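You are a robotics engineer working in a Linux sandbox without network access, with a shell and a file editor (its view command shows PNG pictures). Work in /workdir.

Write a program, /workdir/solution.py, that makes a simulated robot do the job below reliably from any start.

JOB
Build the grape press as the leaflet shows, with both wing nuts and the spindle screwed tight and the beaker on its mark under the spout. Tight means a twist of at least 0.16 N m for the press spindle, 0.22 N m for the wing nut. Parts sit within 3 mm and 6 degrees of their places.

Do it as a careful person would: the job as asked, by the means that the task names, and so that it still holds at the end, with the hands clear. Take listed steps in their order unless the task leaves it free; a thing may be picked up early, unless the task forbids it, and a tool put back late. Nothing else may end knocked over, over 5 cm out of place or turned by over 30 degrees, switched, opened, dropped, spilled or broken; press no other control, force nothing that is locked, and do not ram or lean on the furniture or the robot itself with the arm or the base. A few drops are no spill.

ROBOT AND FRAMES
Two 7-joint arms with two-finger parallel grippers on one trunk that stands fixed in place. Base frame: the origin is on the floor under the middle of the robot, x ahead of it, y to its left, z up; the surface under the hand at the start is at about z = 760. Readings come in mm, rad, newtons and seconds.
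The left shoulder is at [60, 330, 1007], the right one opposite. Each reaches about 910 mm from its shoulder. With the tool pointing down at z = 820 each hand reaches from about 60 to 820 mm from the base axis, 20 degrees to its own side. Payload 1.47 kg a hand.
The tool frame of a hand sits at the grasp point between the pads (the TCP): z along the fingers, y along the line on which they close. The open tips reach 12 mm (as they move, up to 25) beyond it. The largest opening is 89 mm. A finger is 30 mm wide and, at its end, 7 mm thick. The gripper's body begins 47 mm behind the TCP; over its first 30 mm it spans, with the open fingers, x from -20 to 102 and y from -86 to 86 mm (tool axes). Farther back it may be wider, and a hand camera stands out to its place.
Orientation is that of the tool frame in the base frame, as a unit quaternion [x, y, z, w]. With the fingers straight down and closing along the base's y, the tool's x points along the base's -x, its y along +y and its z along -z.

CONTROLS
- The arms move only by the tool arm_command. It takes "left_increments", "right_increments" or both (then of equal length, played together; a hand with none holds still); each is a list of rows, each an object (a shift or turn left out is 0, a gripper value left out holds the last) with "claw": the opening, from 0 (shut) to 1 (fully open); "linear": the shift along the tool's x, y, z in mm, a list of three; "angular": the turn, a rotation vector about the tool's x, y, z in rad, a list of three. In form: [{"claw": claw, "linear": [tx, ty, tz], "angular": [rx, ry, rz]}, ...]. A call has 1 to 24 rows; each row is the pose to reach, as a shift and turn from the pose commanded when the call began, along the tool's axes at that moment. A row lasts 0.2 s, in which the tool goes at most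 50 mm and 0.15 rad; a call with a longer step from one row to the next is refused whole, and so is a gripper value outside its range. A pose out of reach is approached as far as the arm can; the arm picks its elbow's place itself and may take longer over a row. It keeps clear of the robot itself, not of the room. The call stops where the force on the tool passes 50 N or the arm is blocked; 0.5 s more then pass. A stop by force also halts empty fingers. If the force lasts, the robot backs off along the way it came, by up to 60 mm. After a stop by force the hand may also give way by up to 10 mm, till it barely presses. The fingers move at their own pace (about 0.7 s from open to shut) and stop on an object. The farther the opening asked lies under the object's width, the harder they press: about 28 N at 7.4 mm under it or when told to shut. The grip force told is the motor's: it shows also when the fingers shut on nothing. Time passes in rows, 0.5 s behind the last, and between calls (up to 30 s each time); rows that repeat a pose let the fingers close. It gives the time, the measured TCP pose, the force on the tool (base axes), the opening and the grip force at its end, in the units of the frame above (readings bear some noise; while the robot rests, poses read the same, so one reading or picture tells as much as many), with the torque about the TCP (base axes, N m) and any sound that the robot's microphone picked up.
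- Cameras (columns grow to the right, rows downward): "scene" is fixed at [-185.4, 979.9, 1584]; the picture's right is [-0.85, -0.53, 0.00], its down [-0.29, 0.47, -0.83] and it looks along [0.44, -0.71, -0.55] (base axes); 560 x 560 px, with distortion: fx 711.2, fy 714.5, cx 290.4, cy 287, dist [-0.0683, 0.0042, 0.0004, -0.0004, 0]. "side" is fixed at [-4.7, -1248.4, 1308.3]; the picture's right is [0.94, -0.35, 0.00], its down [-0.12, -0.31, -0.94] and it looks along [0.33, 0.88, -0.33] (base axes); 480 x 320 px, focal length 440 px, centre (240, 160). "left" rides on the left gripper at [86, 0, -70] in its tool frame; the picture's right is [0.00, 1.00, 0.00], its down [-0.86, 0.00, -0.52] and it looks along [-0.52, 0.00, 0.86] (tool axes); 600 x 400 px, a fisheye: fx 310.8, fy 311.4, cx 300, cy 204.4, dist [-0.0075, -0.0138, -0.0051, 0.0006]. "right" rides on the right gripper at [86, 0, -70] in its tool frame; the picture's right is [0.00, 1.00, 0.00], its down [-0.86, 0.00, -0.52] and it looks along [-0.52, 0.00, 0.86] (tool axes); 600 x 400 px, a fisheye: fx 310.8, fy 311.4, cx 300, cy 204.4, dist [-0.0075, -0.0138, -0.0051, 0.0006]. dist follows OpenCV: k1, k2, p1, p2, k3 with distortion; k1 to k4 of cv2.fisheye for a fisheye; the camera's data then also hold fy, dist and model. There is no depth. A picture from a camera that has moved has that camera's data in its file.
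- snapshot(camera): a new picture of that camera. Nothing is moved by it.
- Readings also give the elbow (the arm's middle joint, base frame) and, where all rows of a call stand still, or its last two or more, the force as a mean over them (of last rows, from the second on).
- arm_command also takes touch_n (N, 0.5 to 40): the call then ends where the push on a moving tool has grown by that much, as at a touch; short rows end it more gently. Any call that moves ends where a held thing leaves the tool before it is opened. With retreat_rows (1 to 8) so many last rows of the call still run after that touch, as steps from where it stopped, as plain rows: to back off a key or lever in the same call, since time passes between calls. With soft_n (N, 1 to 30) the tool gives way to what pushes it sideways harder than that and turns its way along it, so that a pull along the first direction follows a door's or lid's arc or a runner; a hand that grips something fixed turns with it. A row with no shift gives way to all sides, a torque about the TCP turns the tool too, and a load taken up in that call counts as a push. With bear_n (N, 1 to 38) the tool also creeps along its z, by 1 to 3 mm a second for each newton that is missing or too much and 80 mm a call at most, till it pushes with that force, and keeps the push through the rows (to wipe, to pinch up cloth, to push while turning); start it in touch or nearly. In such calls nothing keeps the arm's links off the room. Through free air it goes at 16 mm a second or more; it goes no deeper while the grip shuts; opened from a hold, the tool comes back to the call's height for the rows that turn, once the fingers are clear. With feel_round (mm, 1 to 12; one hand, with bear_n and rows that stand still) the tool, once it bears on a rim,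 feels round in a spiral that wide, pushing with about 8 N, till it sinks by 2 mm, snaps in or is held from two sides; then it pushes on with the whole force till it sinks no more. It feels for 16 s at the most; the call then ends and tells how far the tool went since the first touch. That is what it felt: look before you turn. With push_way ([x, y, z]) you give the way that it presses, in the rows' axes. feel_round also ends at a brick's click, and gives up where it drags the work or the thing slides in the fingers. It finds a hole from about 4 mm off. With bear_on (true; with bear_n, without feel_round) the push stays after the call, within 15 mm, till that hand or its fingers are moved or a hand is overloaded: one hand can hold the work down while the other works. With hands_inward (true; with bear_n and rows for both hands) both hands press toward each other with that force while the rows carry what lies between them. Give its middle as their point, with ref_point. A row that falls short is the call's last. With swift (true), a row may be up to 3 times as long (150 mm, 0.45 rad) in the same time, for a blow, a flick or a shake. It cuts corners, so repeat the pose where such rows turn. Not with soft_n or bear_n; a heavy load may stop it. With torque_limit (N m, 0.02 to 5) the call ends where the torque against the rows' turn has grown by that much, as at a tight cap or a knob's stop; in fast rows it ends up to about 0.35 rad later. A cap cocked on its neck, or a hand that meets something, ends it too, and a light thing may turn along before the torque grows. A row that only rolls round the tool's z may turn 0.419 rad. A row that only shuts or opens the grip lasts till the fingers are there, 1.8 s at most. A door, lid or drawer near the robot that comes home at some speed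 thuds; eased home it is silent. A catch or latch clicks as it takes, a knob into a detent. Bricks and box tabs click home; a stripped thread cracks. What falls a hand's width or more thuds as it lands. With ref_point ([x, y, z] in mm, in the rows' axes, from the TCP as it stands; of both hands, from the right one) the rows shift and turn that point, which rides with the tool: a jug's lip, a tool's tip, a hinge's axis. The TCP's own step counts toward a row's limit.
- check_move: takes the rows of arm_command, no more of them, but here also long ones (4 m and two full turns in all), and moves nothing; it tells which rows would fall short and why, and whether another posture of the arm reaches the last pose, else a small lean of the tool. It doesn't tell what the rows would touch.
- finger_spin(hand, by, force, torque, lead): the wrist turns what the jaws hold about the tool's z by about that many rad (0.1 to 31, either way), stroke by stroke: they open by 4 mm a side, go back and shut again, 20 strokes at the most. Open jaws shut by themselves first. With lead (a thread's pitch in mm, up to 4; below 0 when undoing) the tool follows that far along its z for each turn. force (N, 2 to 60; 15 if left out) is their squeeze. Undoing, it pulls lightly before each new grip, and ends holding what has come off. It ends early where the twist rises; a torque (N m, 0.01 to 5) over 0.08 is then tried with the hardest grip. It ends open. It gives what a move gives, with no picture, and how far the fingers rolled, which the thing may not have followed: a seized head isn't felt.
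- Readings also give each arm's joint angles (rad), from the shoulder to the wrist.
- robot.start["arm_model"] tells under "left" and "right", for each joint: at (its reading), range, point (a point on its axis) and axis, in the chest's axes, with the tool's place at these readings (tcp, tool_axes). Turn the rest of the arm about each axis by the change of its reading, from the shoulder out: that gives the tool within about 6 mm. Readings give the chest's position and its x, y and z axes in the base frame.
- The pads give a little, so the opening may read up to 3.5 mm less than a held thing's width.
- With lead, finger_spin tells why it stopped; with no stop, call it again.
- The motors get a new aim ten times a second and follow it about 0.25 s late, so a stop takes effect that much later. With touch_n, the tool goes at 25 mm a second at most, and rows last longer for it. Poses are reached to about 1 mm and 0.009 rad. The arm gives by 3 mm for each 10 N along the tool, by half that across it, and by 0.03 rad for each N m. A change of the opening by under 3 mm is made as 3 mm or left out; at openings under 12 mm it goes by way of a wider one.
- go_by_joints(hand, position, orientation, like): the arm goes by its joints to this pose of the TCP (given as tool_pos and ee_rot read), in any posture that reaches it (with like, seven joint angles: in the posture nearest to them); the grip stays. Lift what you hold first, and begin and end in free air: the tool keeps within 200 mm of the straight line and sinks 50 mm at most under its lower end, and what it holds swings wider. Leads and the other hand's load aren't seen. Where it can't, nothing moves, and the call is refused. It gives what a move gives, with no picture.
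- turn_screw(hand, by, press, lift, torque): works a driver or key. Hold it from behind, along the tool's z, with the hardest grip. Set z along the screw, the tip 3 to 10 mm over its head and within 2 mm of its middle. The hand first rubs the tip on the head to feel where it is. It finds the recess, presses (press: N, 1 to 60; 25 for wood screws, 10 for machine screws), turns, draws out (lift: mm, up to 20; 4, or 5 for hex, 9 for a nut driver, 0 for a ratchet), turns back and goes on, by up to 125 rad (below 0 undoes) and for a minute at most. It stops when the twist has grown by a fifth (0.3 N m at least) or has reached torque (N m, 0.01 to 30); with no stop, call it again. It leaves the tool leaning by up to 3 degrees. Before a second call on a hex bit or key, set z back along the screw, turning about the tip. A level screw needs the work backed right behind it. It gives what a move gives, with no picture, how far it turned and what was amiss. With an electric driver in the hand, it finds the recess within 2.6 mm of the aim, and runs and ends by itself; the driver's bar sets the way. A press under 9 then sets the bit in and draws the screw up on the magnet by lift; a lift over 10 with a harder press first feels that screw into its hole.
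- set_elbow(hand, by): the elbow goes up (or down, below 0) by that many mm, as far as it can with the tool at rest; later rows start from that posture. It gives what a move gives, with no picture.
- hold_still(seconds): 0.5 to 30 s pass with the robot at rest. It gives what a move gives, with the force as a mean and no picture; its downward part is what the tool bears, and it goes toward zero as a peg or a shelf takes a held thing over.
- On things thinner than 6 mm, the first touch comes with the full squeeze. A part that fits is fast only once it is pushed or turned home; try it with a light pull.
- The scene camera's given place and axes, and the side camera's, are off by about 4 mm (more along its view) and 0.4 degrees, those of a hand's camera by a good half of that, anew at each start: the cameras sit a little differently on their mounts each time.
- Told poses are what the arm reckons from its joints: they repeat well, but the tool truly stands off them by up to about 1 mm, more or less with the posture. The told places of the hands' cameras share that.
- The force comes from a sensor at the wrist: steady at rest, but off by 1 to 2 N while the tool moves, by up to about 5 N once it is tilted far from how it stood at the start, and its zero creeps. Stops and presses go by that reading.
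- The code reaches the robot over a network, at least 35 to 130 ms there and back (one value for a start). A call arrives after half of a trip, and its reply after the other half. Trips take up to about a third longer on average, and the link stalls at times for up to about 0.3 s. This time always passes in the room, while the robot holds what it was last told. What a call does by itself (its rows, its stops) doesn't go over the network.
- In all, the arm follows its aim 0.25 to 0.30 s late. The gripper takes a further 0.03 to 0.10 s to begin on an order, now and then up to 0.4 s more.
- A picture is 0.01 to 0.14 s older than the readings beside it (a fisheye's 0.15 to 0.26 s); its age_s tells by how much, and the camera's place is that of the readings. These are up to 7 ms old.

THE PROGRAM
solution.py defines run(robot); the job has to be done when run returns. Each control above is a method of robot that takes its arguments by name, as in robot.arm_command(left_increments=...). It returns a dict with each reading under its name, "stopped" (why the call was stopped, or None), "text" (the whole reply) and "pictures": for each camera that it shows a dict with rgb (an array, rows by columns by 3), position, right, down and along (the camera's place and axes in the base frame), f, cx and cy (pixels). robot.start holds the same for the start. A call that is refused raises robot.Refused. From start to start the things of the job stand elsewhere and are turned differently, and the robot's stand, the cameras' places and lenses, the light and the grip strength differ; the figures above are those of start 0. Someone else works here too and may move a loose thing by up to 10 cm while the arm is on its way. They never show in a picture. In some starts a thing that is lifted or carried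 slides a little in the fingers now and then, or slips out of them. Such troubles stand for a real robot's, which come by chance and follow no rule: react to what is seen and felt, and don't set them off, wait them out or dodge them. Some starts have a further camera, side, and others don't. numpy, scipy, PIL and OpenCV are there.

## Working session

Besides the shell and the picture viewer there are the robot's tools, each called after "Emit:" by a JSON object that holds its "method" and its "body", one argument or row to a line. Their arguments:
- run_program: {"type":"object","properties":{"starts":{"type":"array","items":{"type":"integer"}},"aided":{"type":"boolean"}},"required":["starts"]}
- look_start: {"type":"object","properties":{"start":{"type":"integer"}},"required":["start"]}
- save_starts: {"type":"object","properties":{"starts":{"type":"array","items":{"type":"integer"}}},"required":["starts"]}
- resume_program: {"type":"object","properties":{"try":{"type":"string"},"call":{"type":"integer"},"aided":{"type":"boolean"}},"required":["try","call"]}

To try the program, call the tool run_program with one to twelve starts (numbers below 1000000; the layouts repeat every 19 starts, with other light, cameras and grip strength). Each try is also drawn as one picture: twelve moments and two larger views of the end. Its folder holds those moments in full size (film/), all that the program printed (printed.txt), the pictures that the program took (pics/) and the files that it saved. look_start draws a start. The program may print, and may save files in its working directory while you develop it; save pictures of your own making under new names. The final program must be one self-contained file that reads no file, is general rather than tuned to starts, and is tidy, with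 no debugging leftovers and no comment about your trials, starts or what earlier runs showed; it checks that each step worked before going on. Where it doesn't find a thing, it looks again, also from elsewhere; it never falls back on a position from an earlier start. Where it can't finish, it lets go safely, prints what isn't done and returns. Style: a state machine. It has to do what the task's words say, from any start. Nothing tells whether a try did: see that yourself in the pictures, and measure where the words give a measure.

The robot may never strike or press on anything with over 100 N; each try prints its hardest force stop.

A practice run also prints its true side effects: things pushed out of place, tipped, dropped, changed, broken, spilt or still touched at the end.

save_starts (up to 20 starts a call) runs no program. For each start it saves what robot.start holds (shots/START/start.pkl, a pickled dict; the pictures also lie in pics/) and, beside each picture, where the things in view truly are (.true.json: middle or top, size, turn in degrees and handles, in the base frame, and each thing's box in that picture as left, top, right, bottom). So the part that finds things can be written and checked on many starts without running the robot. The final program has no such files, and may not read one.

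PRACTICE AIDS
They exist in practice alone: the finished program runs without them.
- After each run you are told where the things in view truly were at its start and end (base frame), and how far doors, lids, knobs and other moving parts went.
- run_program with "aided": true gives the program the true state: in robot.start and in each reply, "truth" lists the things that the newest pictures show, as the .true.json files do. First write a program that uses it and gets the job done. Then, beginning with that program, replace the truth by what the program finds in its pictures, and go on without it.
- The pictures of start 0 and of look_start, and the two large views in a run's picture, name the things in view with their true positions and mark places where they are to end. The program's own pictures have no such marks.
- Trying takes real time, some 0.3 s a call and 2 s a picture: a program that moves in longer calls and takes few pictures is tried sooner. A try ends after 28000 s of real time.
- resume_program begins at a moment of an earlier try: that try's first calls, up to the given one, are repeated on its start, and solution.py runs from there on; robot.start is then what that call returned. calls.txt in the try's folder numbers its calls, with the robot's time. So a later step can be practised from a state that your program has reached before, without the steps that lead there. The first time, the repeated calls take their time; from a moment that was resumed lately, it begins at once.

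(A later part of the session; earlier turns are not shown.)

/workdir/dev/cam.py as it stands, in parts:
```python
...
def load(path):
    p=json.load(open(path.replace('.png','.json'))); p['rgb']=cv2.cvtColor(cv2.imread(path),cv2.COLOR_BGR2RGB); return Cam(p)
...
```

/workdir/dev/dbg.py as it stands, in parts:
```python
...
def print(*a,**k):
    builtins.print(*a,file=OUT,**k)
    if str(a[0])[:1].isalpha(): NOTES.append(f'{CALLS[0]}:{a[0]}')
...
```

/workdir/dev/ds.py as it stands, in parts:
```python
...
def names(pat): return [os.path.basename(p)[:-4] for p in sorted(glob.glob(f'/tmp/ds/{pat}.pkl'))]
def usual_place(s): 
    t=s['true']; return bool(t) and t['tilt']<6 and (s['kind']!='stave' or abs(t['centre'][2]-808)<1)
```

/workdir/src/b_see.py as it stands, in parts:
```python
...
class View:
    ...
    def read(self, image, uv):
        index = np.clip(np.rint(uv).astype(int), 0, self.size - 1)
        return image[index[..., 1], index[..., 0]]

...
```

```bash
cd /workdir; cat src/j_job.py
```

```text
# ---------------------------------------------------------------- the job

ALL_ROUND = (0.55, 0.3, 0.15, 0.5)
TWO_SIDES = (0.25, 0.25)
CLOSE_UP = (0.35, 0.45, 0.3)
FEELERS = np.vstack([np.zeros((1, 3)), circle(1.7, 0, 6), circle(3.4, 0, 10, 0.3)])
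SETBACKS = 10


class Job:
    """The state machine: each state is a method that does its work and gives the next state."""

    def __init__(self, robot):
        self.robot = robot
        self.right, self.left = self.arms = [Arm(robot, 'right'), Arm(robot, 'left')]
        self.scene = Scene([arm.chain.shoulder for arm in self.arms])
        self.pilot = Pilot(self.arms, self.scene)
        self.todo, self.press_in_doubt = list(STEPS), False
        self.arm = self.right
        self.thing = self.carry = self.stroke = self.hold = self.goal = self.near = None
        self.opening, self.setbacks, self.shoves, self.failed, self.surveys = OPEN, 0, 0, [], 0

    def run(self, state=None):
        state = state or self.find_press
        while state:
            try:
                state = state()
            except (Trouble, self.robot.Refused) as trouble:
                print(f'{self.step.kind.name}, {state.__name__}: {trouble}')
                state = self.after_trouble(state)

    def after_trouble(self, state):
        self.setbacks += 1
        if state == self.give_up:
            return self.report
        if self.setbacks > SETBACKS:
            return self.give_up
        return state if state in (self.find_press, self.survey_mat, self.survey_rack) else self.recover

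    @property
    def step(self):
        return self.todo[0]

    @property
    def press(self):
        return self.scene.one(PRESS).T

    # -- finding things

    def locate(self, kind, arm, centre, half, distance, views=()):
        """Finds one of the big things near a place, looking from more and more sides. Gives the pictures."""
        views = list(views)
        for aside in (np.zeros(3), *circle(half, 0, 4)):
            if self.scene.one(kind) or (views and self.scene.search(kind, views, centre, half, count=3)):
                return views
            views = views[-2:] + self.pilot.look_at(centre + aside, distance, TWO_SIDES, arm)
        raise Trouble(f'the {kind.name} is nowhere to be seen')

    def calibrate(self, arm):
        """Puts a hand camera's mount right, and the press's pose with it."""
        arm.camera = Camera(STEADY)
        views = self.pilot.look_at(apply(self.press, (0, 0, PLATE)), 280, ALL_ROUND, arm)
        fit = self.scene.fit_press(views, self.press, 5, camera=arm.camera)
        if len(views) < 3 or fit.match < 0.7 - 0.04 * self.setbacks:
            arm.camera = Camera()
            raise Trouble(f'the {arm.name} camera has no clear view of the press')
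        self.scene.move_press(fit.T)

    def survey(self, tray, arm, side, kinds, small, nooks):
        """Finds a tray beside the press and the parts on it; small ones from close by."""
        views = self.locate(tray, arm, self.press[:3, 3] + (-35, 290 * side, BOARD), 130, 330)
        T = self.scene.one(tray).T
        if tray is RACK and self.missing(STAVE):
            self.scene.find_staves(views)
        for kind in kinds:
            self.scene.search(kind, views, T[:3, 3], 230, self.missing(kind))
        for nook in nooks:
            views += self.pilot.look_at(apply(T, nook), 230, (0.35, 0.35), arm)
        self.scene.search(small, views, apply(T, np.mean(nooks, 0)), 170, self.missing(small), count=4 * len(nooks))

    def missing(self, kind):
        return sum(step.kind is kind for step in self.todo) - len(self.scene.loose(kind))

    def seek(self, kind, near, likely):
        """Looks for a part from close by: in some likely poses, round a place, then all over the work table."""
        tiles = apply(self.press, grid((-110, 70), span(540, 180), [BOARD]))
        for tile in (near, *sorted(tiles, key=lambda tile: math.dist(tile, near))):
            views = self.pilot.look_at(tile, 200 + kind.radius, CLOSE_UP)
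            if poses := [T for T in likely if math.dist(apply(T, kind.middle)[:2], tile[:2]) < 130]:
                fit = self.scene.recognise(kind, views, poses, (3, 3, 3, 0.1, 0.1, 0.1))
                if fit.match > kind.sure + 0.07:
                    if kind.lugs or not self.step.fits(inv(self.press) @ fit.T):
                        fit = self.scene.settled(kind, fit) or fit
                    return self.scene.note(kind, fit.T)
            for unusual in (False, True) if views else ():
                for thing in self.scene.search(kind, views, tile, 130, unusual=unusual):
                    return thing
        return None

    def find_press(self):
        self.scene.things.clear()
        views = self.locate(PRESS, self.right, np.array([520, -100, TABLE]), 250, 440)
        self.locate(LEAFLET, self.right, self.press[:3, 3] + (240, -50, TABLE), 130, 440, views)
        for arm in self.arms[::-1]:
            self.calibrate(arm)
        return self.survey_mat

    def survey_mat(self):
        self.survey(MAT, self.right, -1, (RING, HOOP, BEAKER), NUT, [(-100, -130, BOARD), (20, -130, BOARD)])
        return self.survey_rack

    def survey_rack(self):
        self.survey(RACK, self.left, 1, (YOKE, PLUNGER), SPINDLE, [BLOCK - 20 * EZ])
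        return self.next_step

    # -- from one step to the next

    def next_step(self):
        self.thing, self.carry, self.setbacks, self.shoves, self.failed = None, None, 0, 0, []
        self.near = (self.scene.one(MAT if self.step.kind in (HOOP, RING, NUT, BEAKER) else RACK)).centre
        return self.plan if self.scene.loose(self.step.kind) else self.find

    def step_done(self):
        self.todo.pop(0)
        return self.next_step if self.todo else self.finish

    def find(self):
        """Forgets where the part was and looks for it anew."""
        likely = self.step.seatings(self.press) if self.carry else []
        likely += [holder.poses[0] for holder in holders(self.step.kind, self.scene.one(RACK).T)]
        if self.thing in self.scene.things:
            self.scene.things.remove(self.thing)
            likely.append(self.thing.T)
        self.thing = self.seek(self.step.kind, self.near, [T for T in likely if self.scene.is_new(self.step.kind, T)])
        if self.thing is None:
            return self.survey_anew
        return self.seated if self.step.fits(inv(self.press) @ self.thing.T) else self.plan

    def plan(self):
        """Chooses a part, an arm and a grip; where the part lies too cramped for a good one, a shove."""
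        loose = sorted(self.scene.loose(self.step.kind), key=lambda thing: math.dist(thing.centre, self.press[:3, 3]))
        things, place = [self.thing] if self.thing else loose, self.step.place(self.press)
        carry = best_carry(self.arms, self.scene, things, place, 0.3, self.failed)
        self.thing = carry.thing if carry else things[0]
        self.near = self.thing.centre
        if (not carry or carry.grip.risk) and self.shoves < 2:
            self.stroke = Planner(self.arms, self.scene, self.thing, 0.3).shove(self.scene.table_edge())
            if self.stroke:
                return self.shove
        makeshifts = [lambda: rough_carry(self.arms, self.scene, self.thing, 0.3, self.failed),
                      lambda: best_carry(self.arms, self.scene, [self.thing], place, -1.5, self.failed),
                      lambda: rough_carry(self.arms, self.scene, self.thing, -1.5, self.failed)]
        for makeshift in np.roll(makeshifts, -(len(self.failed) // 2)):
            carry = carry or makeshift()
        if not carry:
            raise Trouble('no grip fits in')
        self.carry, self.arm = carry, carry.arm
        return self.approach

    def shove(self):
        self.shoves += 1
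        self.arm, q, (high, start, *_, end, away) = self.stroke
        self.pilot.travel(self.arm, high, q)
        self.arm.jaws(0)
        self.arm.glide(shifted(start, 30 * EZ), touch_n=8)
        self.arm.trim()
        self.arm.feel(start, 3)
        self.arm.glide(shifted(end, EZ * (self.arm.aim[2, 3] - start[2, 3] + 0.5)), pace=4, touch_n=8)
        self.arm.glide(away)
        self.near = self.near + (end - start)[:3, 3] * 0.7
        return self.find

    # -- taking a part to its place

    def approach(self):
        """Brings the open hand over the part and makes sure that the part is still there."""
        carry, thing = self.carry, self.thing
        self.opening = carry.grip.width + SLACK
        self.failed.append((self.arm, carry.approach[0]))
        self.pilot.travel(self.arm, carry.approach[-1], carry.q_pick, self.opening)
        fit = self.scene.recognise(thing.kind, [self.arm.look()], [thing.T], (2, 2, 0.4, 1e-3, 1e-3, 1e-3), thing)
        if fit.match < 0.4 or apart(fit.T, thing.T)[0] > 4.5:
            raise Trouble('it is not where it was')
        thing.move(fit.T)
        return self.grasp

    def grasp(self):
        arm, grip = self.arm, self.carry.grip
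        tool = self.thing.T @ grip.T
        arm.glide(tool @ pose((0, 0, -32)), touch_n=8)
        arm.trim()
        idle = arm.force
        free = arm.feel(tool, 5)
        if apply(inv(arm.T), tool[:3, 3])[2] > 3:
            raise Trouble('the fingers met something')
        if free and self.scene.room(self.thing).hand_clearance(shifted(tool, -2 * EZ), self.opening, 0) < 0:
            arm.feel(shifted(tool, -3 * EZ), 2.5)
        arm.jaws(0)
        if not self.grips():
            raise Trouble('the fingers did not take it')
        self.hold = shifted(inv(grip.T), apply(inv(arm.T), tool[:3, 3]) * (1, 0, 1))
        aside = (self.carry.lift[0] - self.carry.approach[0])[:3, 3]
        free = arm.glide(shifted(arm.aim, aside), shifted(arm.aim, aside + 20 * EZ), touch_n=10)
        self.make_sure_of_hold()
        print('    load', arm.force - idle)
        if not free or idle[2] - arm.force[2] > self.thing.kind.weight + 1.5:
            raise Trouble('it is caught on something')
        return self.transport

    def grips(self):
        return self.carry.grip.least < self.arm.gap < self.carry.grip.width + 3

    def make_sure_of_hold(self):
        if not self.grips():
            raise Trouble('it has left the fingers')

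    def transport(self):
        self.pilot.travel(self.arm, self.carry.lower[-1], self.carry.q_place, None, self.thing, self.hold)
        return self.align

    def align(self):
        """Sees, in one picture, how the part sits in the fingers and where the press stands."""
        arm, thing, carry = self.arm, self.thing, self.carry
        self.make_sure_of_hold()
        view = arm.look()
        fit = fit_in_hand(thing.kind, self.hold, view)
        if fit.match > 0.25 and apart(inv(view.tool) @ fit.T, inv(carry.grip.T))[1] < 0.35:
            self.hold = inv(view.tool) @ fit.T
        elif carry.place.final:
            raise Trouble('it has shifted in the fingers')
        self.goal = carry.goal
        thing.move(view.tool @ self.hold)
        if carry.place.final:
            seat = inv(self.press) @ carry.goal
            self.track_press([view])
            self.goal = self.press @ seat
        return self.seat

    def seat(self):
        """Lowers the part into its place; where it lands on a rim, tries a little aside."""
        arm, place = self.arm, self.carry.place
        tool = self.goal @ inv(self.hold)
        arm.glide(shifted(tool, place.aside + EZ * (arm.aim[2, 3] - tool[2, 3])))
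        above = place.entry + 5
        for aside in FEELERS if place.entry else FEELERS[:1]:
            ways = [place.aside + EZ * above, place.aside + 1.5 * EZ, 4 * EZ] if place.aside.any() else [EZ * above]
            if arm.glide(*[shifted(tool, aside + way) for way in ways], touch_n=6):
                arm.trim()
            height = self.push_down(tool[2, 3], self.step.push if place.final else 5)
            self.make_sure_of_hold()
            if height < (min(0.7 * place.entry, 12) or 12):
                return self.release
            above = max(above, height + 4)
            arm.shift(EZ * (above - height), touch_n=20)
        raise Trouble('it does not go in')

    def push_down(self, bottom, force):
        """Pushes the held part down as long as it sinks. Gives how high it stays over its place."""
        arm, before = self.arm, np.inf
        while 1.0 < (height := arm.T[2, 3] - bottom) < before - 0.7:
            if before < np.inf:
                arm.aim = pose(arm.T[:3, 3], arm.aim[:3, :3])
            arm.feel(shifted(arm.aim, EZ * (bottom - 2.5 - arm.aim[2, 3])), force, 16)
            before = height
        return height

    def release(self):
        self.thing.move(self.arm.T @ self.hold)
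        self.near = self.thing.centre
        self.let_go(math.dist(self.carry.leave[0][:3, 3], self.carry.leave[-1][:3, 3]))
        if not self.carry.place.final:
            self.failed = []
            return self.find
        return self.check

    def let_go(self, back=50):
        self.hold = None
        self.arm.jaws(max(self.opening, self.arm.gap))
        self.arm.glide(self.arm.aim @ pose((0, 0, -back)), pace=20)

    def check(self):
        """Looks whether the part sits in its place."""
        thing, views = self.thing, [self.arm.look()]
        for last in (False, True):
            self.track_press(views)
            fit = self.scene.recognise(thing.kind, views, [thing.T], (1.5, 1.5, 1.5, 0.03, 0.03, 0.1), thing)
            if fit.match > 0.4 and self.step.fits(inv(self.press) @ fit.T):
                thing.move(fit.T)
                return self.seated
            views = last or self.pilot.look_at(thing.centre, 240, CLOSE_UP, self.arm)
        raise Trouble('it does not sit right')

    def track_press(self, views):
        """Follows the small shifts of the press."""
        fit = self.scene.fit_press(views, self.press, 2, self.thing)
        self.press_in_doubt = fit.match < 0.3
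        if self.press_in_doubt:
            raise Trouble('the press is not where it was')
        self.scene.move_press(fit.T)

    def seated(self):
        thing, step = self.thing, self.step
        thing.seat = step.nearest(inv(self.press) @ thing.T)
        thing.move(self.press @ thing.seat)
        return self.take_head if step.thread else self.step_done

    # -- screwing

    def take_head(self):
        """Brings the open hand down round the head of a nut or of the spindle."""
        thing, thread = self.thing, self.step.thread
        grip = downward((0, 0, thread.tips + finger_tip(thread.width)), 0)
        options = [(abs(arm.chain.roll(q) + 1.6) + 3 * arm.chain.strain(q) + (arm is not self.arm), arm, spin @ grip, q)
                   for arm in self.arms for spin in spins(round(2 * math.pi / thread.period))
                   for q in arm.chain.postures(thing.T @ pose(55 * EZ) @ spin @ grip)]
        if not options:
            raise Trouble('its head is out of reach')
        _, arm, grip, q = min(options, key=lambda option: option[0])
        self.arm, self.opening = arm, thread.sweep
        self.pilot.travel(arm, thing.T @ pose(55 * EZ) @ grip, q, self.opening)
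        view = arm.look()
        self.track_press([view])
        fit = self.scene.refit(thing, [view], (0.4, 0.4, 1, 0.01, 0.01, 0.1), 4, 3, 2, 2)
        if fit.match < 0.35:
            raise Trouble('its head is not where it was')
        tool = flat(*fit.T[:3, 3], yaw_of(fit.T)) @ grip
        arm.glide(shifted(tool, 30 * EZ))
        arm.trim()
        if not arm.feel(tool, 5):
            raise Trouble('the fingers met something')
        self.goal = shifted(tool, EZ * (self.step.seat[2, 3] - thread.sink - fit.T[2, 3]))
        return self.screw

    def screw(self):
        """Turns the head stroke by stroke, following the thread down, till the twist rises."""
        arm, thread = self.arm, self.step.thread
        tool, home = arm.aim, self.goal[2, 3]
        left = 2 * math.pi * ((tool[2, 3] - home) / thread.pitch + 3)
        end = thread.period * math.floor(5 / thread.period) / 2
        while left > 0:
            self.shut_on_head()
            stroke = end - arm.roll
            rolls = np.linspace(0, stroke, math.ceil(stroke / 0.22) + 1)[1:]
            sinks = np.minimum(rolls * thread.pitch / (2 * math.pi), tool[2, 3] - home)
            poses = [tool @ pose(EZ * (sink + 1), rot(EZ * roll)) for roll, sink in zip(rolls, sinks)]
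            if not arm.play(poses, torque_limit=0.13):
                arm.aim = flat(*tool[:2, 3], arm.T[2, 3], yaw_of(arm.aim) - yaw_of(tool)) @ pose(matrix=tool[:3, :3])
                return self.tighten
            left -= stroke
            tool = self.roll_back(poses[-1] @ pose(-EZ), 2 * end)
        raise Trouble('the thread does not take')

    def shut_on_head(self):
        self.arm.jaws(0)
        if abs(self.arm.gap - self.step.thread.width) > 4:
            raise Trouble('the fingers did not take its head')

    def roll_back(self, tool, angle):
        """Opens the fingers and turns them back round the head. Gives the tool's new pose."""
        self.arm.play([tool], self.opening)
        rolls = np.linspace(0, angle, math.ceil(angle / 0.4) + 1)[1:]
        if not self.arm.play([tool @ turn(-EZ * roll) for roll in rolls]):
            raise Trouble('the fingers met something')
        return self.arm.aim

    def tighten(self):
        """Turns on in small steps till the twist is well over what is asked."""
        arm, thread = self.arm, self.step.thread
        self.roll_back(arm.aim, thread.period * max(0, math.ceil((arm.roll - 1) / thread.period)))
        arm.rest()
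        idle, twists = arm.moment[2], [0, 0]
        self.shut_on_head()
        while np.mean(twists[-3:]) < thread.twist and twists[-1] < 1.7 * thread.twist:
            if arm.roll > 2.8:
                return self.screw_on
            arm.play([arm.aim @ turn(EZ * (0.05 if twists[-1] < 0.6 * thread.twist else 0.02))] * 3)
            twists.append(arm.moment[2] - idle)
        self.let_go(55)
        return self.check_home

    def screw_on(self):
        self.setbacks += 1
        if self.setbacks > SETBACKS:
            raise Trouble('it does not get tight')
        self.roll_back(self.arm.aim, math.pi)
        return self.screw

    def check_home(self):
        """Looks whether the tight part is all the way down."""
        thing, step, views = self.thing, self.step, [self.arm.look()]
        self.track_press(views)
        fit = self.scene.recognise(thing.kind, views, step.seatings(self.press), (0.4, 0.4, 2, 0.01, 0.01, 0.15), thing)
        print('    home', fit.match, fit.T[2, 3] - (step.seat[2, 3] - step.thread.sink))
        if fit.match < 0.35 or fit.T[2, 3] > step.seat[2, 3] - step.thread.sink + 2.5:
            raise Trouble('it is tight before it is down')
        thing.seat = step.nearest(inv(self.press) @ fit.T)
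        thing.move(self.press @ thing.seat)
        return self.step_done

    # -- when something goes wrong, and the end

    def recover(self):
        """Frees the hand, then takes a new look at the press and the part."""
        self.free_hand()
        if self.press_in_doubt or self.setbacks % 3 == 0:
            self.find_press_again()
        return self.find

    def find_press_again(self):
        views = self.pilot.look_at(apply(self.press, (0, 0, 850)), 340, CLOSE_UP)
        if len(views) < 2 or (fit := self.scene.search_press(views, self.thing)).match < 0.45:
            raise Trouble('the press is nowhere to be seen')
        self.scene.move_press(fit.T)
        self.press_in_doubt = False

    def survey_anew(self):
        """Starts over with the trays and the parts that are left."""
        self.surveys += 1
        if self.surveys > 2:
            return self.give_up
        self.find_press_again()
        self.scene.forget_loose_things()
        return self.survey_mat

    def free_hand(self):
        """Puts a held part back where it was taken from, and draws the hand away."""
        arm, carry = self.arm, self.carry
        if self.hold is not None and self.grips():
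            if arm.aim[2, 3] < carry.lower[-1][2, 3] and apart(arm.aim, carry.lower[0])[0] < apart(arm.aim, carry.lift[0])[0]:
                arm.shift(EZ * (carry.lower[-1][2, 3] - arm.aim[2, 3]), touch_n=20)
            if math.dist(arm.aim[:2, 3], carry.lift[0][:2, 3]) > 8:
                self.pilot.travel(arm, carry.lift[-1], carry.q_pick, None, self.thing, self.hold)
            arm.feel(carry.lift[0], 6, 30)
        elif self.hold is not None:
            self.near = np.array([*arm.T[:2, 3], BOARD])
        if self.hold is not None or self.scene.room().clearance(placed(load_balls(arm.gap), arm.T), BERTH) < BERTH:
            self.let_go()

    def give_up(self):
        self.free_hand()
        return self.finish

    def finish(self):
        for arm in self.arms:
            with contextlib.suppress(Trouble, self.robot.Refused):
                self.pilot.park(arm)
        return self.report

    def report(self):
        if self.todo:
            print('Not done:', ', '.join(step.kind.name for step in self.todo))
        else:
            print('The grape press is built.')


def run(robot):
    Job(robot).run()
```

```bash
cd /workdir; cat dev/dbg.py dev/ds.py /tmp/f1.py /tmp/v1.py dev/t.py dev/ed.py
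```

```text
# ---- DEBUG
import pickle, time, os, glob
np.set_printoptions(suppress=True,precision=2,linewidth=200,legacy='1.25')
TRUTH=[None]; SAMPLES=[]; COLLECT=False; LOG=[]; TRACE=[]; FITS=[]; CALLS=[0]; NOW=[0.0]; CK={}
import builtins
OUT=open('log.txt','w',buffering=1); NOTES=[]
def print(*a,**k):
    builtins.print(*a,file=OUT,**k)
    if str(a[0])[:1].isalpha(): NOTES.append(f'{CALLS[0]}:{a[0]}')
def show(T): return np.r_[T[:3,3],np.degrees([yaw_of(T),tilt_of(T)])].round(1)
def diff(A,B): return np.r_[A[:3,3]-B[:3,3],np.degrees(rotvec(A@inv(B)))].round(1)
_vinit=View.__init__
def _vi(self,picture,camera,tool,gap):
    _vinit(self,picture,camera,tool,gap); self.n=len(LOG)
    LOG.append(dict(picture=dict(picture,rgb=cv2.imencode('.png',np.asarray(picture['rgb']))[1]),tool=tool,gap=gap,camera=camera,call=CALLS[0],truth=TRUTH[0]))
View.__init__=_vi
def note(tag,fit,T0,name=''):
    FITS.append((tag,name,[v.n for v in fit.views],T0,fit.T))
    print(f'    {tag} {name} v{[v.n for v in fit.views]} m{fit.match:.2f} e{fit.evidence:.0f} d{diff(fit.T,T0)}')
def wrapm(cls,name,f):
    old=getattr(cls,name); setattr(cls,name,lambda self,*a,**k:f(old,self,*a,**k))
def _refit(old,self,thing,*a,**k):
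    f=old(self,thing,*a,**k)
    if len(f.views)==1 or thing.kind is not STAVE: note('refit',f,thing.T,thing.kind.name)
    return f
wrapm(Scene,'refit',_refit)
def _rec(old,self,kind,views,poses,*a,**k):
    f=old(self,kind,views,poses,*a,**k); note('rec',f,min(poses,key=lambda T:np.dot(apart(T,f.T),(1,20))),kind.name); return f
wrapm(Scene,'recognise',_rec)
def _fp(old,self,views,T,*a,**k):
    f=old(self,views,T,*a,**k); note('press',f,T,'press base')
    if k.get('camera'): print('    mount',diff(k['camera'].mount,MOUNT),show(f.T))
    return f
wrapm(Scene,'fit_press',_fp)
def _search(old,self,kind,views,*a,**k):
    t=time.process_time(); r=old(self,kind,views,*a,**k)
    for x in r: FITS.append(('search',kind.name,[v.n for v in views],x.T,x.T))
    print(f'    search {kind.name} v{[v.n for v in views]} {k} {time.process_time()-t:.1f}s',[(x.centre.round(1),x.T[:3,2].round(2),round(math.degrees(yaw_of(x.T)))) for x in r]); return r
wrapm(Scene,'search',_search)
_fih=fit_in_hand
def fit_in_hand(kind,hold,view):
    f=_fih(kind,hold,view); FITS.append(('hand',kind.name,[view.n],view.tool@hold,f.T))
    H=inv(view.tool)@f.T; print(f'    hand {kind.name} v{view.n} m{f.match:.2f} d{diff(H,hold)}'); return f
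def _take(old,self,reply,*a):
    r=old(self,reply,*a); NOW[0]=reply['time']
    extra=[l[:150] for l in self.text.split('\n') if l and not l.startswith(('left_','right_','chest','time')) and 'allow a turn' not in l and 'as much as was asked' not in l and 'amount asked' not in l]
    if extra and CALLS[0]: print('    !',CALLS[0],extra)
    return r
wrapm(Arm,'take',_take)
def _feel(old,self,target,*a):
    r=old(self,target,*a); print(f'    feel {"free" if r else "touch"} {diff(self.T,target)[:3]} F{self.force}'); return r
wrapm(Arm,'feel',_feel)
def _play(old,self,poses,gap=None,**k):
    r=old(self,poses,gap,**k)
    if 'torque_limit' in k: print(f'    stroke {r} z{self.T[2,3]:.1f} roll {self.roll:.2f} F{self.force} M{self.moment[2]:.2f} gap{self.gap}')
    elif len(poses)==3 and poses[0] is poses[1]: print(f'{self.moment[2]:.2f}',end=' ')
    elif gap==0: print(f'    shut {self.gap} F{self.force}')
    return r
wrapm(Arm,'play',_play)
class Counted:
    def __init__(s,robot): s.r=robot; s.Refused=robot.Refused; s.start=robot.start
    def __getattr__(s,n):
        if n.startswith('__') or n=='r': raise AttributeError(n)
        f=getattr(s.r,n)
        def g(**k):
            CALLS[0]+=1
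            try: r=f(**k)
            except s.Refused as e:
                print('    refused',CALLS[0],n,str(e)[:80]); TRACE.append((CALLS[0],n,k,None)); raise
            if n=='snapshot': TRUTH[0]=r.get('truth')
            TRACE.append((CALLS[0],n,{a:(b[-1],len(b)) if a.endswith('increments') else b for a,b in k.items()},{a:b for a,b in r.items() if a not in('pictures','truth','text')})); return r
        return g
KINDS={k.name:k for k in (PRESS,LEAFLET,RACK,MAT,STAVE,YOKE,PLUNGER,SPINDLE,RING,HOOP,BEAKER,NUT)}
def freeze(job,state):
    th=job.scene.things
    return dict(state=state,things=[(t.kind.name,t.T,t.seat) for t in th],thing=th.index(job.thing) if job.thing in th else None,
                todo=len(job.todo),arm=job.arm.name,near=job.near,opening=job.opening,goal=job.goal,phase=job.pilot.phase,active=[a.name for a in job.pilot.active],
                arms={a.name:(a.camera.mount.copy(),a.aim) for a in job.arms},start={k:job.robot.start[k] for k in ('arm_model','chest position','chest axes')})
def thaw(job,d):
    job.scene.things[:]=[Thing(KINDS[n],T) for n,T,_ in d['things']]
    for t,(_,_,seat) in zip(job.scene.things,d['things']): t.seat=seat
    job.thing=None if d['thing'] is None else job.scene.things[d['thing']]
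    job.todo=STEPS[len(STEPS)-d['todo']:]; by={a.name:a for a in job.arms}
    job.arm=by[d['arm']]; job.near,job.opening,job.goal,job.pilot.phase=d['near'],d['opening'],d['goal'],d['phase']; job.pilot.active=[by[n] for n in d['active']]
    for n,(m,aim) in d['arms'].items(): by[n].camera=Camera(STEADY); by[n].camera.mount=m; by[n].aim=aim
STATES='shove survey_anew find_press_again find_press survey_mat survey_rack next_step find plan approach grasp transport align seat release check seated take_head screw tighten screw_on check_home recover give_up finish'.split()
def trace(name):
    old=getattr(Job,name)
    def f(self):
        if name=='next_step' and STOP is not None and len(STEPS)-len(self.todo)>=STOP: return None
        if name in('survey_mat','survey_rack','next_step','find','plan','take_head','check'): CK[CALLS[0]]=freeze(self,name)
        print(f'[{CALLS[0]} t{NOW[0]:.0f} r{time.time()-T0:.0f}] {name}',f'=== {len(STEPS)-len(self.todo)} {self.step.kind.name}' if name=='next_step' else '')
        r=old(self)
        if name=='plan' and r==self.approach:
            c=self.carry; print('    %s w%.0f c%.2f/%.2f %.0f>%.0f'%(c.arm.name,c.grip.width,c.cost,c.grip.cost,np.degrees(lean(c.thing.T@c.grip.T)),np.degrees(lean(c.goal@c.grip.T))),'final' if c.place.final else 'PERCH',c.thing.centre.round(0))
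        if name=='check' and self.thing: print('    off',diff(inv(self.press)@self.thing.T,self.step.nearest(inv(self.press)@self.thing.T)))
        return r
    f.__name__=name; setattr(Job,name,f)
for _n in STATES:
    if hasattr(Job,_n): trace(_n)
def judge(robot,job):
    tr={}
    for cam in ('scene','right','left'):
        for t in robot.snapshot(camera=cam).get('truth',[]): tr[t['name'],tuple(t['centre'])]=t
    tr=list(tr.values()); b=[t for t in tr if t['name']=='grape press base'][0]
    a=math.radians(b['yaw']+90); a=a+np.clip(yaw_of(job.press)-a,-.0087,.0087)
    c=[np.array(b['centre'][:2])+30*np.array([math.cos(a),math.sin(a)])]
    st=[t['centre'][:2] for t in tr if 'stave' in t['name']]
    if len(st)==10 and math.dist(np.mean(st,0),c[0])<2: c+=[np.mean(st,0)]*2
    P=flat(*np.mean(c,0),0,a); out=[]; worst=0
    for t in tr:
        p=apply(inv(P),t['centre']); n=t['name'].split()[-1]
        if n=='stave': worst=max(worst,min(math.dist(p,apply(s.seat,(0,0,38))) for s in STEPS[:10]))
        elif n!='base':
            g=dict(hoop=(0,0,842),ring=(0,0,887.5),plunger=(0,0,872),yoke=(0,0,941),beaker=(-118,0,790)).get(n)
            if g: d=p-g; out.append('%s %.1f,%.1f,%.1f'%(n,*d)+(' %.0fd'%wrap(t['yaw']-b['yaw'],180) if n in('hoop','ring') else ''))
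    print(f'TRUE staves({len(st)}) {worst:.1f}; '+'; '.join(sorted(out)))
DROP=None; DROPPED=set(); RNG=[None]
def _tr(old,self):
    n=len(STEPS)-len(self.todo); rng=RNG[0]
    if DROP and n not in DROPPED:
        DROPPED.add(n)
        if rng.random()<DROP.get(self.step.kind.name,0):
            arm,c=self.arm,self.carry; u=rng.random()
            (first,start),*stops=self.pilot.route(arm,c.lower[-1],c.q_place,load_balls(arm.gap,self.thing.kind,self.hold),self.scene.room(self.thing))
            if u<0.35: arm.glide(between(arm.aim,first,0.3+0.7*rng.random()))
            elif u<0.85 and np.abs(stops[0][1]-start)[:6].max()<1.5: arm.glide(first); arm.swing(start+(stops[0][1]-start)*rng.random())
            else: old(self)
            print('DROP',self.step.kind.name,'u%.2f'%u,apply(inv(self.press),arm.T[:3,3]).round(0)); arm.jaws(arm.gap+6); arm.jaws(0)
            if not self.grips(): raise Trouble('injected')
    return old(self)
def _gu(old,self):
    if not DROP or len(self.todo)<2 or self.step.kind is YOKE: return old(self)
    print('SKIPPED',self.step.kind.name); self.surveys=0
    with contextlib.suppress(Trouble): self.free_hand()
    if self.thing in self.scene.things: self.thing.seat=inv(self.press)@self.thing.T
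    return self.step_done
def named(name,f):
    old=getattr(Job,name)
    def g(self): return f(old,self)
    g.__name__=name; setattr(Job,name,g)
LYING=[]
def _rc(old,self):
    if not COLLECT: return old(self)
    kind=self.step.kind; self.setbacks=0
    with contextlib.suppress(Trouble): self.free_hand()
    self.hold=None
    if self.thing in self.scene.things: self.scene.things.remove(self.thing)
    self.robot.snapshot(camera='scene'); tr=list(TRUTH[0]); A=self.pilot.look_at(self.near,200+kind.radius,CLOSE_UP); B=[]; aim=None
    for v in A: tr+=LOG[v.n]['truth']
    new=[t for t in tr if t['name'].split()[-1]==kind.name.split()[-1] and all(math.dist(t['centre'],c)>14 for c in LYING+[x.centre for x in self.scene.things if x.kind is kind])]
    if new and new[0]['centre'][2]>700:
        LYING.append(new[0]['centre']); aim=np.array([*(new[0]['centre'][:2]+RNG[0].uniform(-70,70,2)),BOARD]); B=self.pilot.look_at(aim,200+kind.radius,CLOSE_UP)
    print('SAMPLE',kind.name,new and new[0]['centre'],self.near.round(0))
    SAMPLES.append(dict(kind=kind.name,near=self.near,A=[v.n for v in A],aim=aim,B=[v.n for v in B],true=new and new[0],ck=freeze(self,'find')))
    return self.step_done
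named('recover',_rc); named('transport',_tr); named('give_up',_gu)
RESUME=None; STOP=None; T0=time.time()
def run(robot):
    robot=Counted(robot); state=None
    if RESUME:
        d=pickle.load(open(f'/workdir/runs/{RESUME[0]}/log.pkl','rb'))['ck'][RESUME[1]]; CALLS[0]=RESUME[1]
        robot.start={**robot.start,**d['start']}
        if 'left_tool_pos' not in robot.start: robot.start={**robot.r.hold_still(seconds=0.5),**d['start']}; CALLS[0]+=1
    job=Job(robot); RNG[0]=np.random.default_rng(int(np.asarray(robot.r.start['pictures']['scene']['rgb']).sum()) if 'scene' in robot.r.start.get('pictures',{}) else 1)
    if RESUME: thaw(job,d); state=getattr(job,d['state'])
    try:
        job.run(state)
        if 'truth' in robot.start: judge(robot,job)
    finally:
        pickle.dump(dict(views=[dict(v,camera=None,mount=v['camera'].mount,cam=id(v['camera'])) for v in LOG],fits=FITS,ck=CK,trace=TRACE,samples=SAMPLES),open('log.pkl','wb'))
        print(f'END calls {CALLS[0]} t{NOW[0]:.0f} real {time.time()-T0:.0f} cpu {time.process_time():.0f} left {len(job.todo)}'); builtins.print(' | '.join([n[:40] for n in NOTES[:-3] if 'SKIP' in n]+NOTES[-3:]))
exec(open('/workdir/dev/pl.py').read())
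def sample(path):
    s=pickle.load(open(path if '/' in path else f'/tmp/ds/{path}.pkl','rb')); d=s['ck']; st=d['start']
    sh=[apply(pose(st['chest position']),st['arm_model'][n]['point'][0]) for n in('right','left')]
    sc=Scene(sh); sc.things=[Thing(KINDS[n],T) for n,T,_ in d['things']]
    for t,(_,_,seat) in zip(sc.things,d['things']): t.seat=seat
    def views(vs):
        out=[]
        for v in vs:
            cam=Camera(STEADY); cam.mount=v['mount']; out.append(View(dict(v['picture'],rgb=cv2.imdecode(v['picture']['rgb'],1)),cam,v['tool'],v['gap']))
        return out
    return s,sc,KINDS[s['kind']],views(s['A']),views(s['B'])
def boxmid(kind,T): return apply(T,(kind.corners.min(0)+kind.corners.max(0))/2)
def error(s,kind,T):
    c=[t for t in s['truth'] if t['name'].split()[-1]==kind.name.split()[-1]]
    return min([math.dist(t['centre'],boxmid(kind,T)) for t in c],default=np.nan)
def names(pat): return [os.path.basename(p)[:-4] for p in sorted(glob.glob(f'/tmp/ds/{pat}.pkl'))]
def usual_place(s): 
    t=s['true']; return bool(t) and t['tilt']<6 and (s['kind']!='stave' or abs(t['centre'][2]-808)<1)
exec(open('/workdir/dev/ds.py').read())
def known(view,things):
    mask=np.zeros((*view.size[::-1],8),np.uint8); eye=view.pose[:3,3]
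    for th in things:
        rows=th.kind.shape.seen_from(apply(inv(th.T),eye)); P=apply(th.T,rows[:,:3]); W=rows[:,3:6]@th.T[:3,:3].T
        keep=view.shows(P,[b for o in things if o is not th for b in o.bodies]); P,W=P[keep],W[keep]
        uv=view.project(P[:,None]+W[:,None]*np.linspace(-.5,.5,5)[:,None]*th.kind.shape.step)
        d=(uv[:,-1]-uv[:,0])@(1,1j); b=np.angle(-d*d)*8/(2*np.pi)
        u,v=np.clip(np.rint(uv),0,view.size-1).astype(int).transpose(2,0,1)
        for k in (np.floor(b),np.ceil(b)): mask[v,u,k.astype(int)[:,None]%8]=1
    return cv2.dilate(mask,cv2.getStructuringElement(cv2.MORPH_ELLIPSE,(5,5)))
ims=[]
for name in sys.argv[1:]:
    s,sc,kind,A,B=sample(name); V=(B or A)[0]; t=time.time(); m=known(V,sc.things); print(time.time()-t)
    E=V.thin_edges(); b=np.rint(np.angle(E)*8/(2*np.pi)).astype(int)%8; ex=np.take_along_axis(m,b[...,None],2)[...,0]>0
    im=(V.rgb*0.7).astype(np.uint8); a=np.abs(E)[...,None]; im=(im*(1-a)+a*np.where(ex[...,None],(0,90,255),(255,255,255))).astype(np.uint8)
    if s['true']: cv2.circle(im,tuple(V.project(np.array(s['true']['centre'])).astype(int).tolist()),4,(0,255,0),-1)
    ims.append(im)
sheet(ims,3)
exec(open('/workdir/dev/ds.py').read())
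for name in names(sys.argv[1]):
    s,sc,kind,A,B=sample(name)
    if usual_place(s): continue
    out=[]
    for views,c in ((A,s['near']),(B,s['aim'])):
        if len(views)<2: out.append('-'); continue
        t=time.time(); r=sc.search(kind,views,c,130) or sc.search(kind,views,c,130,unusual=True)
        for x in r: sc.things.remove(x)
        out.append(('%.0f'%error(s,kind,r[0].T) if r else 'none')+' (%.0fs)'%(time.time()-t))
    print(name,*out,end='; ',flush=True)
import glob,pickle,sys,time
sys.path.insert(0,'/workdir/dev')
import os
for _f in sorted(glob.glob('/workdir/src/*.py')): exec(compile(open(_f).read(),_f,'exec'))
np.set_printoptions(suppress=True,precision=2,linewidth=200)
def save(path,rgb): cv2.imwrite(path,cv2.cvtColor(np.ascontiguousarray(rgb),cv2.COLOR_RGB2BGR))
def survey(s,told=False):
    f=glob.glob(f'/workdir/runs/00[67]_start{s}/e.pkl')[0]
    L=pickle.load(open(f,'rb')); cams={'l':Camera(),'r':Camera()}; V={}
    for tag,p,tp,tR,gap in L[2:-1]:
        tool=pose(tp,tR)
        if told: tool=frame(p['position'],p['along'],p['right'])@inv(MOUNT)
        V[tag]=View(p,cams['l' if tag[0] in 'ls' else 'r'],tool,gap)
    return V,cams,L[-1][1]
def overlay(view,items,size=400,pad=12,gamma=0.75,dots=True,text=None,box=None):
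    pts=[]
    for shape,T in items:
        rows=shape.seen_from(apply(inv(T),view.pose[:3,3])); pts.append(view.project(apply(T,rows[:,:3])))
    uv=np.vstack(pts) if pts else np.zeros((0,2))
    if box is None:
        lo=np.clip(uv.min(0)-pad,0,[560,360]); hi=np.clip(uv.max(0)+pad,40,[600,400])
    else: lo,hi=np.array(box[:2],float),np.array(box[2:],float)
    s=size/max(hi-lo); mid=(lo+hi)/2
    A=np.array([[s,0,size/2-s*mid[0]],[0,s,size/2-s*mid[1]]])
    im=cv2.warpAffine((255*(view.rgb/255.)**gamma).astype(np.uint8),A,(size,size),flags=cv2.INTER_CUBIC)
    if dots:
        for u in uv@A[:,:2].T+A[:,2]: cv2.circle(im,tuple(int(x) for x in np.round(u*8)),7,(0,255,255),-1,cv2.LINE_AA,3)
    if text: cv2.putText(im,text,(4,16),0,0.5,(255,255,255),1,cv2.LINE_AA)
    return im
def sheet(ims,cols,path='/workdir/pics/a.png'):
    ims=list(ims)
    while len(ims)%cols: ims.append(ims[0]*0)
    save(path,np.vstack([np.hstack(ims[i:i+cols]) for i in range(0,len(ims),cols)]))
def show(T): return np.r_[T[:3,3],np.degrees([yaw_of(T),tilt_of(T)])]
def loadlog(run):
    D=pickle.load(open(glob.glob(f'/workdir/runs/{run}*/log.pkl')[0],'rb')); cams={}; V=[]
    for v in D['views']:
        c=cams.setdefault(v['cam'],Camera(STEADY)); c.mount=v['mount']; p=v['picture']
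        if np.ndim(p['rgb'])<3: p['rgb']=cv2.imdecode(p['rgb'],1)
        V.append(View(p,c,v['tool'],v['gap']))
    return V,D
def diff(A,B): return np.r_[A[:3,3]-B[:3,3],np.degrees(rotvec(A@inv(B)))]
from scipy.optimize import least_squares
def pfit(build,par,free,sets,reaches=(4,3,2,2,1.5),blockers=None,fitpose=True):
    """sets: list of [T, views]; shape parameters shared"""
    par=dict(par)
    for reach in reaches:
        sh=build(par); E=sh.edges
        J=np.array([(build(dict(par,**{k:par[k]+1e-3})).edges[:,:3]-E[:,:3])/1e-3 for k in free]).reshape(len(free),len(E),3)
        A=[];b=[];w=[]; n=len(free)+6*len(sets)
        for j,(T,views) in enumerate(sets):
            for v in views:
                eye=apply(inv(T),v.pose[:3,3]); idx=np.nonzero(sh.facing(eye))[0]
                for s in sh.solids: idx=idx[~s.hides(E[idx,:3],eye)]
                idx=idx[v.shows(apply(T,E[idx,:3]),blockers[j] if blockers else ())]
                if not len(idx): continue
                P=apply(T,E[idx,:3]); W=E[idx,3:6]@T[:3,:3].T; uv=v.project(P); al=unit(v.project(P+W)-uv)
                off,cl=v.nearest_edges(uv,al,reach); N=np.cross(unit(P-v.pose[:3,3]),W); ln=np.linalg.norm(N,axis=1); N=unit(N)
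                N=N*((v.project(P+N)-uv)*al[:,::-1]*(-1,1)).sum(1)[:,None]
                r=np.zeros((len(P),n)); r[:,:len(free)]=np.einsum('knj,nj->nk',J[:,idx]@T[:3,:3].T,N)
                if fitpose: r[:,len(free)+6*j:len(free)+6*j+6]=np.hstack([N,np.cross(P-T[:3,3],N)/20])
                A.append(r);b.append(off);w.append(cl*ln)
        A=np.vstack(A);b=np.concatenate(b);w=np.concatenate(w);x=np.zeros(n)
        for i in range(5):
            t=w/(1+((A@x-b)/(0.15+reach/5))**2); x=np.linalg.solve(A.T@(A*t[:,None])+np.eye(n)*1.0,A.T@(b*t))
        for k,d in zip(free,x): par[k]+=d
        for j,s in enumerate(sets): s[0]=nudged(s[0],x[len(free)+6*j:len(free)+6*j+6]*[1,1,1,.05,.05,.05],s[0][:3,3])
    print({k:round(float(par[k]),2) for k in free},'med',np.median(np.abs(A@x-b)[w>0.2]).round(2))
    return par
def calib(s):
    V,cams,tr=survey(s,True); b=[t for t in tr if t['name']=='grape press base'][0]
    a=math.radians(b['yaw']+90); T0=flat(b['centre'][0]+30*math.cos(a),b['centre'][1]+30*math.sin(a),0,a)
    f=Fit(PRESS.shape,T0,[V[k] for k in('p0','p1','p2','r0','r1')],(5,5,.5,1e-3,1e-3,.1),camera=cams['r']).run(5,4,3,2,2,1.5)
    g=Fit(PRESS.shape,f.T,[V[k] for k in('l0','l1','s0','s1')],(1,1,.3,1e-3,1e-3,.003),camera=cams['l']).run(6,5,4,3,2,2,1.5)
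    return V,f.T,tr
np.set_printoptions(legacy='1.25')
def sub(path, old, new, count=1):
    path=path if '/' in path else next(__import__('pathlib').Path('/workdir/src').glob(path+'*.py'))
    s=open(path).read()
    assert old in s, (path, old[:70])
    open(path,'w').write(s.replace(old,new,count))
def cut(path, start, end, new):
    path=next(__import__('pathlib').Path('/workdir/src').glob(path+'*.py'))
    s=open(path).read(); i=s.index(start); j=s.index(end,i) if end else len(s)
    open(path,'w').write(s[:i]+new+s[j:])
```

```bash
cd /workdir; ls /tmp/ds | wc -l; ls runs/023_start33; cat dev/pl.py | head -30; cat > /tmp/l1.py <<'E'
exec(open('/workdir/dev/ds.py').read())
for name in names('*'):
    s=pickle.load(open(f'/tmp/ds/{name}.pkl','rb')); t=s['true']
    if usual_place(s): continue
    print(name,len(s['A']),len(s['B']),t and (round(t['centre'][2]),round(t['tilt']),round(math.dist(t['centre'][:2],s['near'][:2]))),end='; ')
E
python3 /tmp/l1.py
```

```text
101
calls.txt
film
film.png
log.pkl
log.txt
pics
printed.txt
solution.py
exec(open('/workdir/dev/t.py').read())
class FA:
    def __init__(s,st,name):
        s.name=name; chest=pose(st['chest position'],np.array(st['chest axes']).T); s.chain=Chain(st['arm_model'][name],chest)
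KINDS={k.name:k for k in (PRESS,LEAFLET,RACK,MAT,STAVE,YOKE,PLUNGER,SPINDLE,RING,HOOP,BEAKER,NUT)}
def scene(s):
    st=pickle.load(open(f'/workdir/shots/{s%19}/start.pkl','rb')); arms=[FA(st,'right'),FA(st,'left')]
    sc=Scene([a.chain.shoulder for a in arms]); sc.things=[Thing(KINDS[n],T) for n,T in pickle.load(open(f'/tmp/scene{s}.pkl','rb'))]
    return arms,sc,sc.one(PRESS).T
def upto(sc,P,kind):
    for step in STEPS:
        if step.kind is kind: return step
        th=sc.one(step.kind)
        if th: th.move(P@step.seat); th.seat=step.seat
def why(arms,sc,th,place,n=25):
    pl=Planner(arms,sc,th); seen={}
    for base,pinch,k,goal in pl.options(place):
        key=(PINCHES[th.kind].index(pinch),k); r=seen.setdefault(key,dict(low=round(np.degrees(lean(th.T@pinch.T@Pinch.TURNS[k]))),high=round(np.degrees(lean(goal@pinch.T@Pinch.TURNS[k]))),best=-99,pick=0,own=0,goal=0,ikp=set(),ikg=set(),ways=0,post=0))
        for g in pinch.grips(k):
            gap=g.width+SLACK; c=pl.clearance(pl.room,th.T@g.T,gap); r['best']=round(max(r['best'],c),1)
            if c<1: continue
            r['pick']+=1
            if pl.clearance(pl.own,g.T,gap)<1: continue
            r['own']+=1
            if pl.clearance(pl.room,goal@g.T,gap)<1: continue
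            r['goal']+=1
            r['ikp']|={a.name[0] for a in arms if pl.postures(a,th.T@g.T)}; r['ikg']|={a.name[0] for a in arms if pl.postures(a,goal@g.T)}
            if r['ways']<3:
                h=pl.ways(g,th.T,np.zeros(3)); t=pl.ways(g,goal,place.aside); r['w']=(bool(h),bool(t)); r['ways']+=bool(h and t)
                if h and t: r['p']=[(bool(pl.posture(a,*h)),bool(pl.posture(a,*t[::-1]))) for a in arms]
71_00_stave 3 3 (774, 90, 68); 71_05_yoke 3 3 (827, 84, 48); 71_06_nut 3 0 []; 71_07_nut 3 0 []; 71_08_spindle 3 0 []; 72_00_stave 3 3 (792, 90, 37); 72_03_stave 3 3 (776, 92, 60); 72_04_stave 3 3 (790, 90, 57); 72_05_stave 3 3 (782, 119, 64); 72_09_yoke 3 3 (786, 90, 19); 72_10_nut 3 0 []; 72_11_nut 3 0 []; 72_12_spindle 3 0 []; 73_00_stave 3 3 (790, 90, 12); 73_03_stave 3 3 (770, 90, 45); 74_00_stave 3 1 (776, 91, 41); 74_03_stave 3 3 (776, 93, 50); 74_06_plunger 3 0 (790, 120, 350); 74_08_nut 3 0 []; 74_09_nut 3 0 []; 74_10_spindle 3 0 []; 75_04_stave 3 3 (772, 97, 56); 75_08_stave 3 3 (784, 90, 52); 75_09_hoop 3 3 (826, 49, 59); 75_11_plunger 3 3 (795, 111, 81); 75_13_nut 3 0 []; 75_14_nut 3 0 []; 75_15_spindle 3 0 []; 76_01_stave 3 3 (774, 90, 128); 76_03_stave 3 3 (781, 64, 24); 76_08_plunger 3 3 (829, 44, 41); 76_10_nut 3 0 []; 76_11_nut 3 0 []; 76_12_spindle 3 0 []; 77_00_stave 3 3 (784, 90, 50); 77_01_stave 3 3 (826, 0, 3); 77_04_stave 3 3 (784, 90, 53); 77_05_stave 3 3 (780, 101, 50); 77_07_ring 1 3 (820, 51, 127); 77_08_plunger 3 3 (825, 27, 17); 77_10_nut 3 0 []; 77_11_nut 3 0 []; 78_04_stave 3 3 (790, 90, 20); 78_05_stave 3 3 (810, 48, 31); 78_09_plunger 3 3 (825, 29, 19); 78_11_nut 3 0 []; 78_12_nut 3 0 []; 78_13_spindle 3 0 []; 79_01_stave 3 3 (764, 90, 110); 79_05_stave 3 3 (792, 90, 16); 79_06_stave 3 3 (779, 65, 19); 79_09_plunger 3 3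 (795, 112, 167); 79_11_nut 3 0 []; 79_12_nut 3 0 []; 79_13_spindle 3 0 []; 
```

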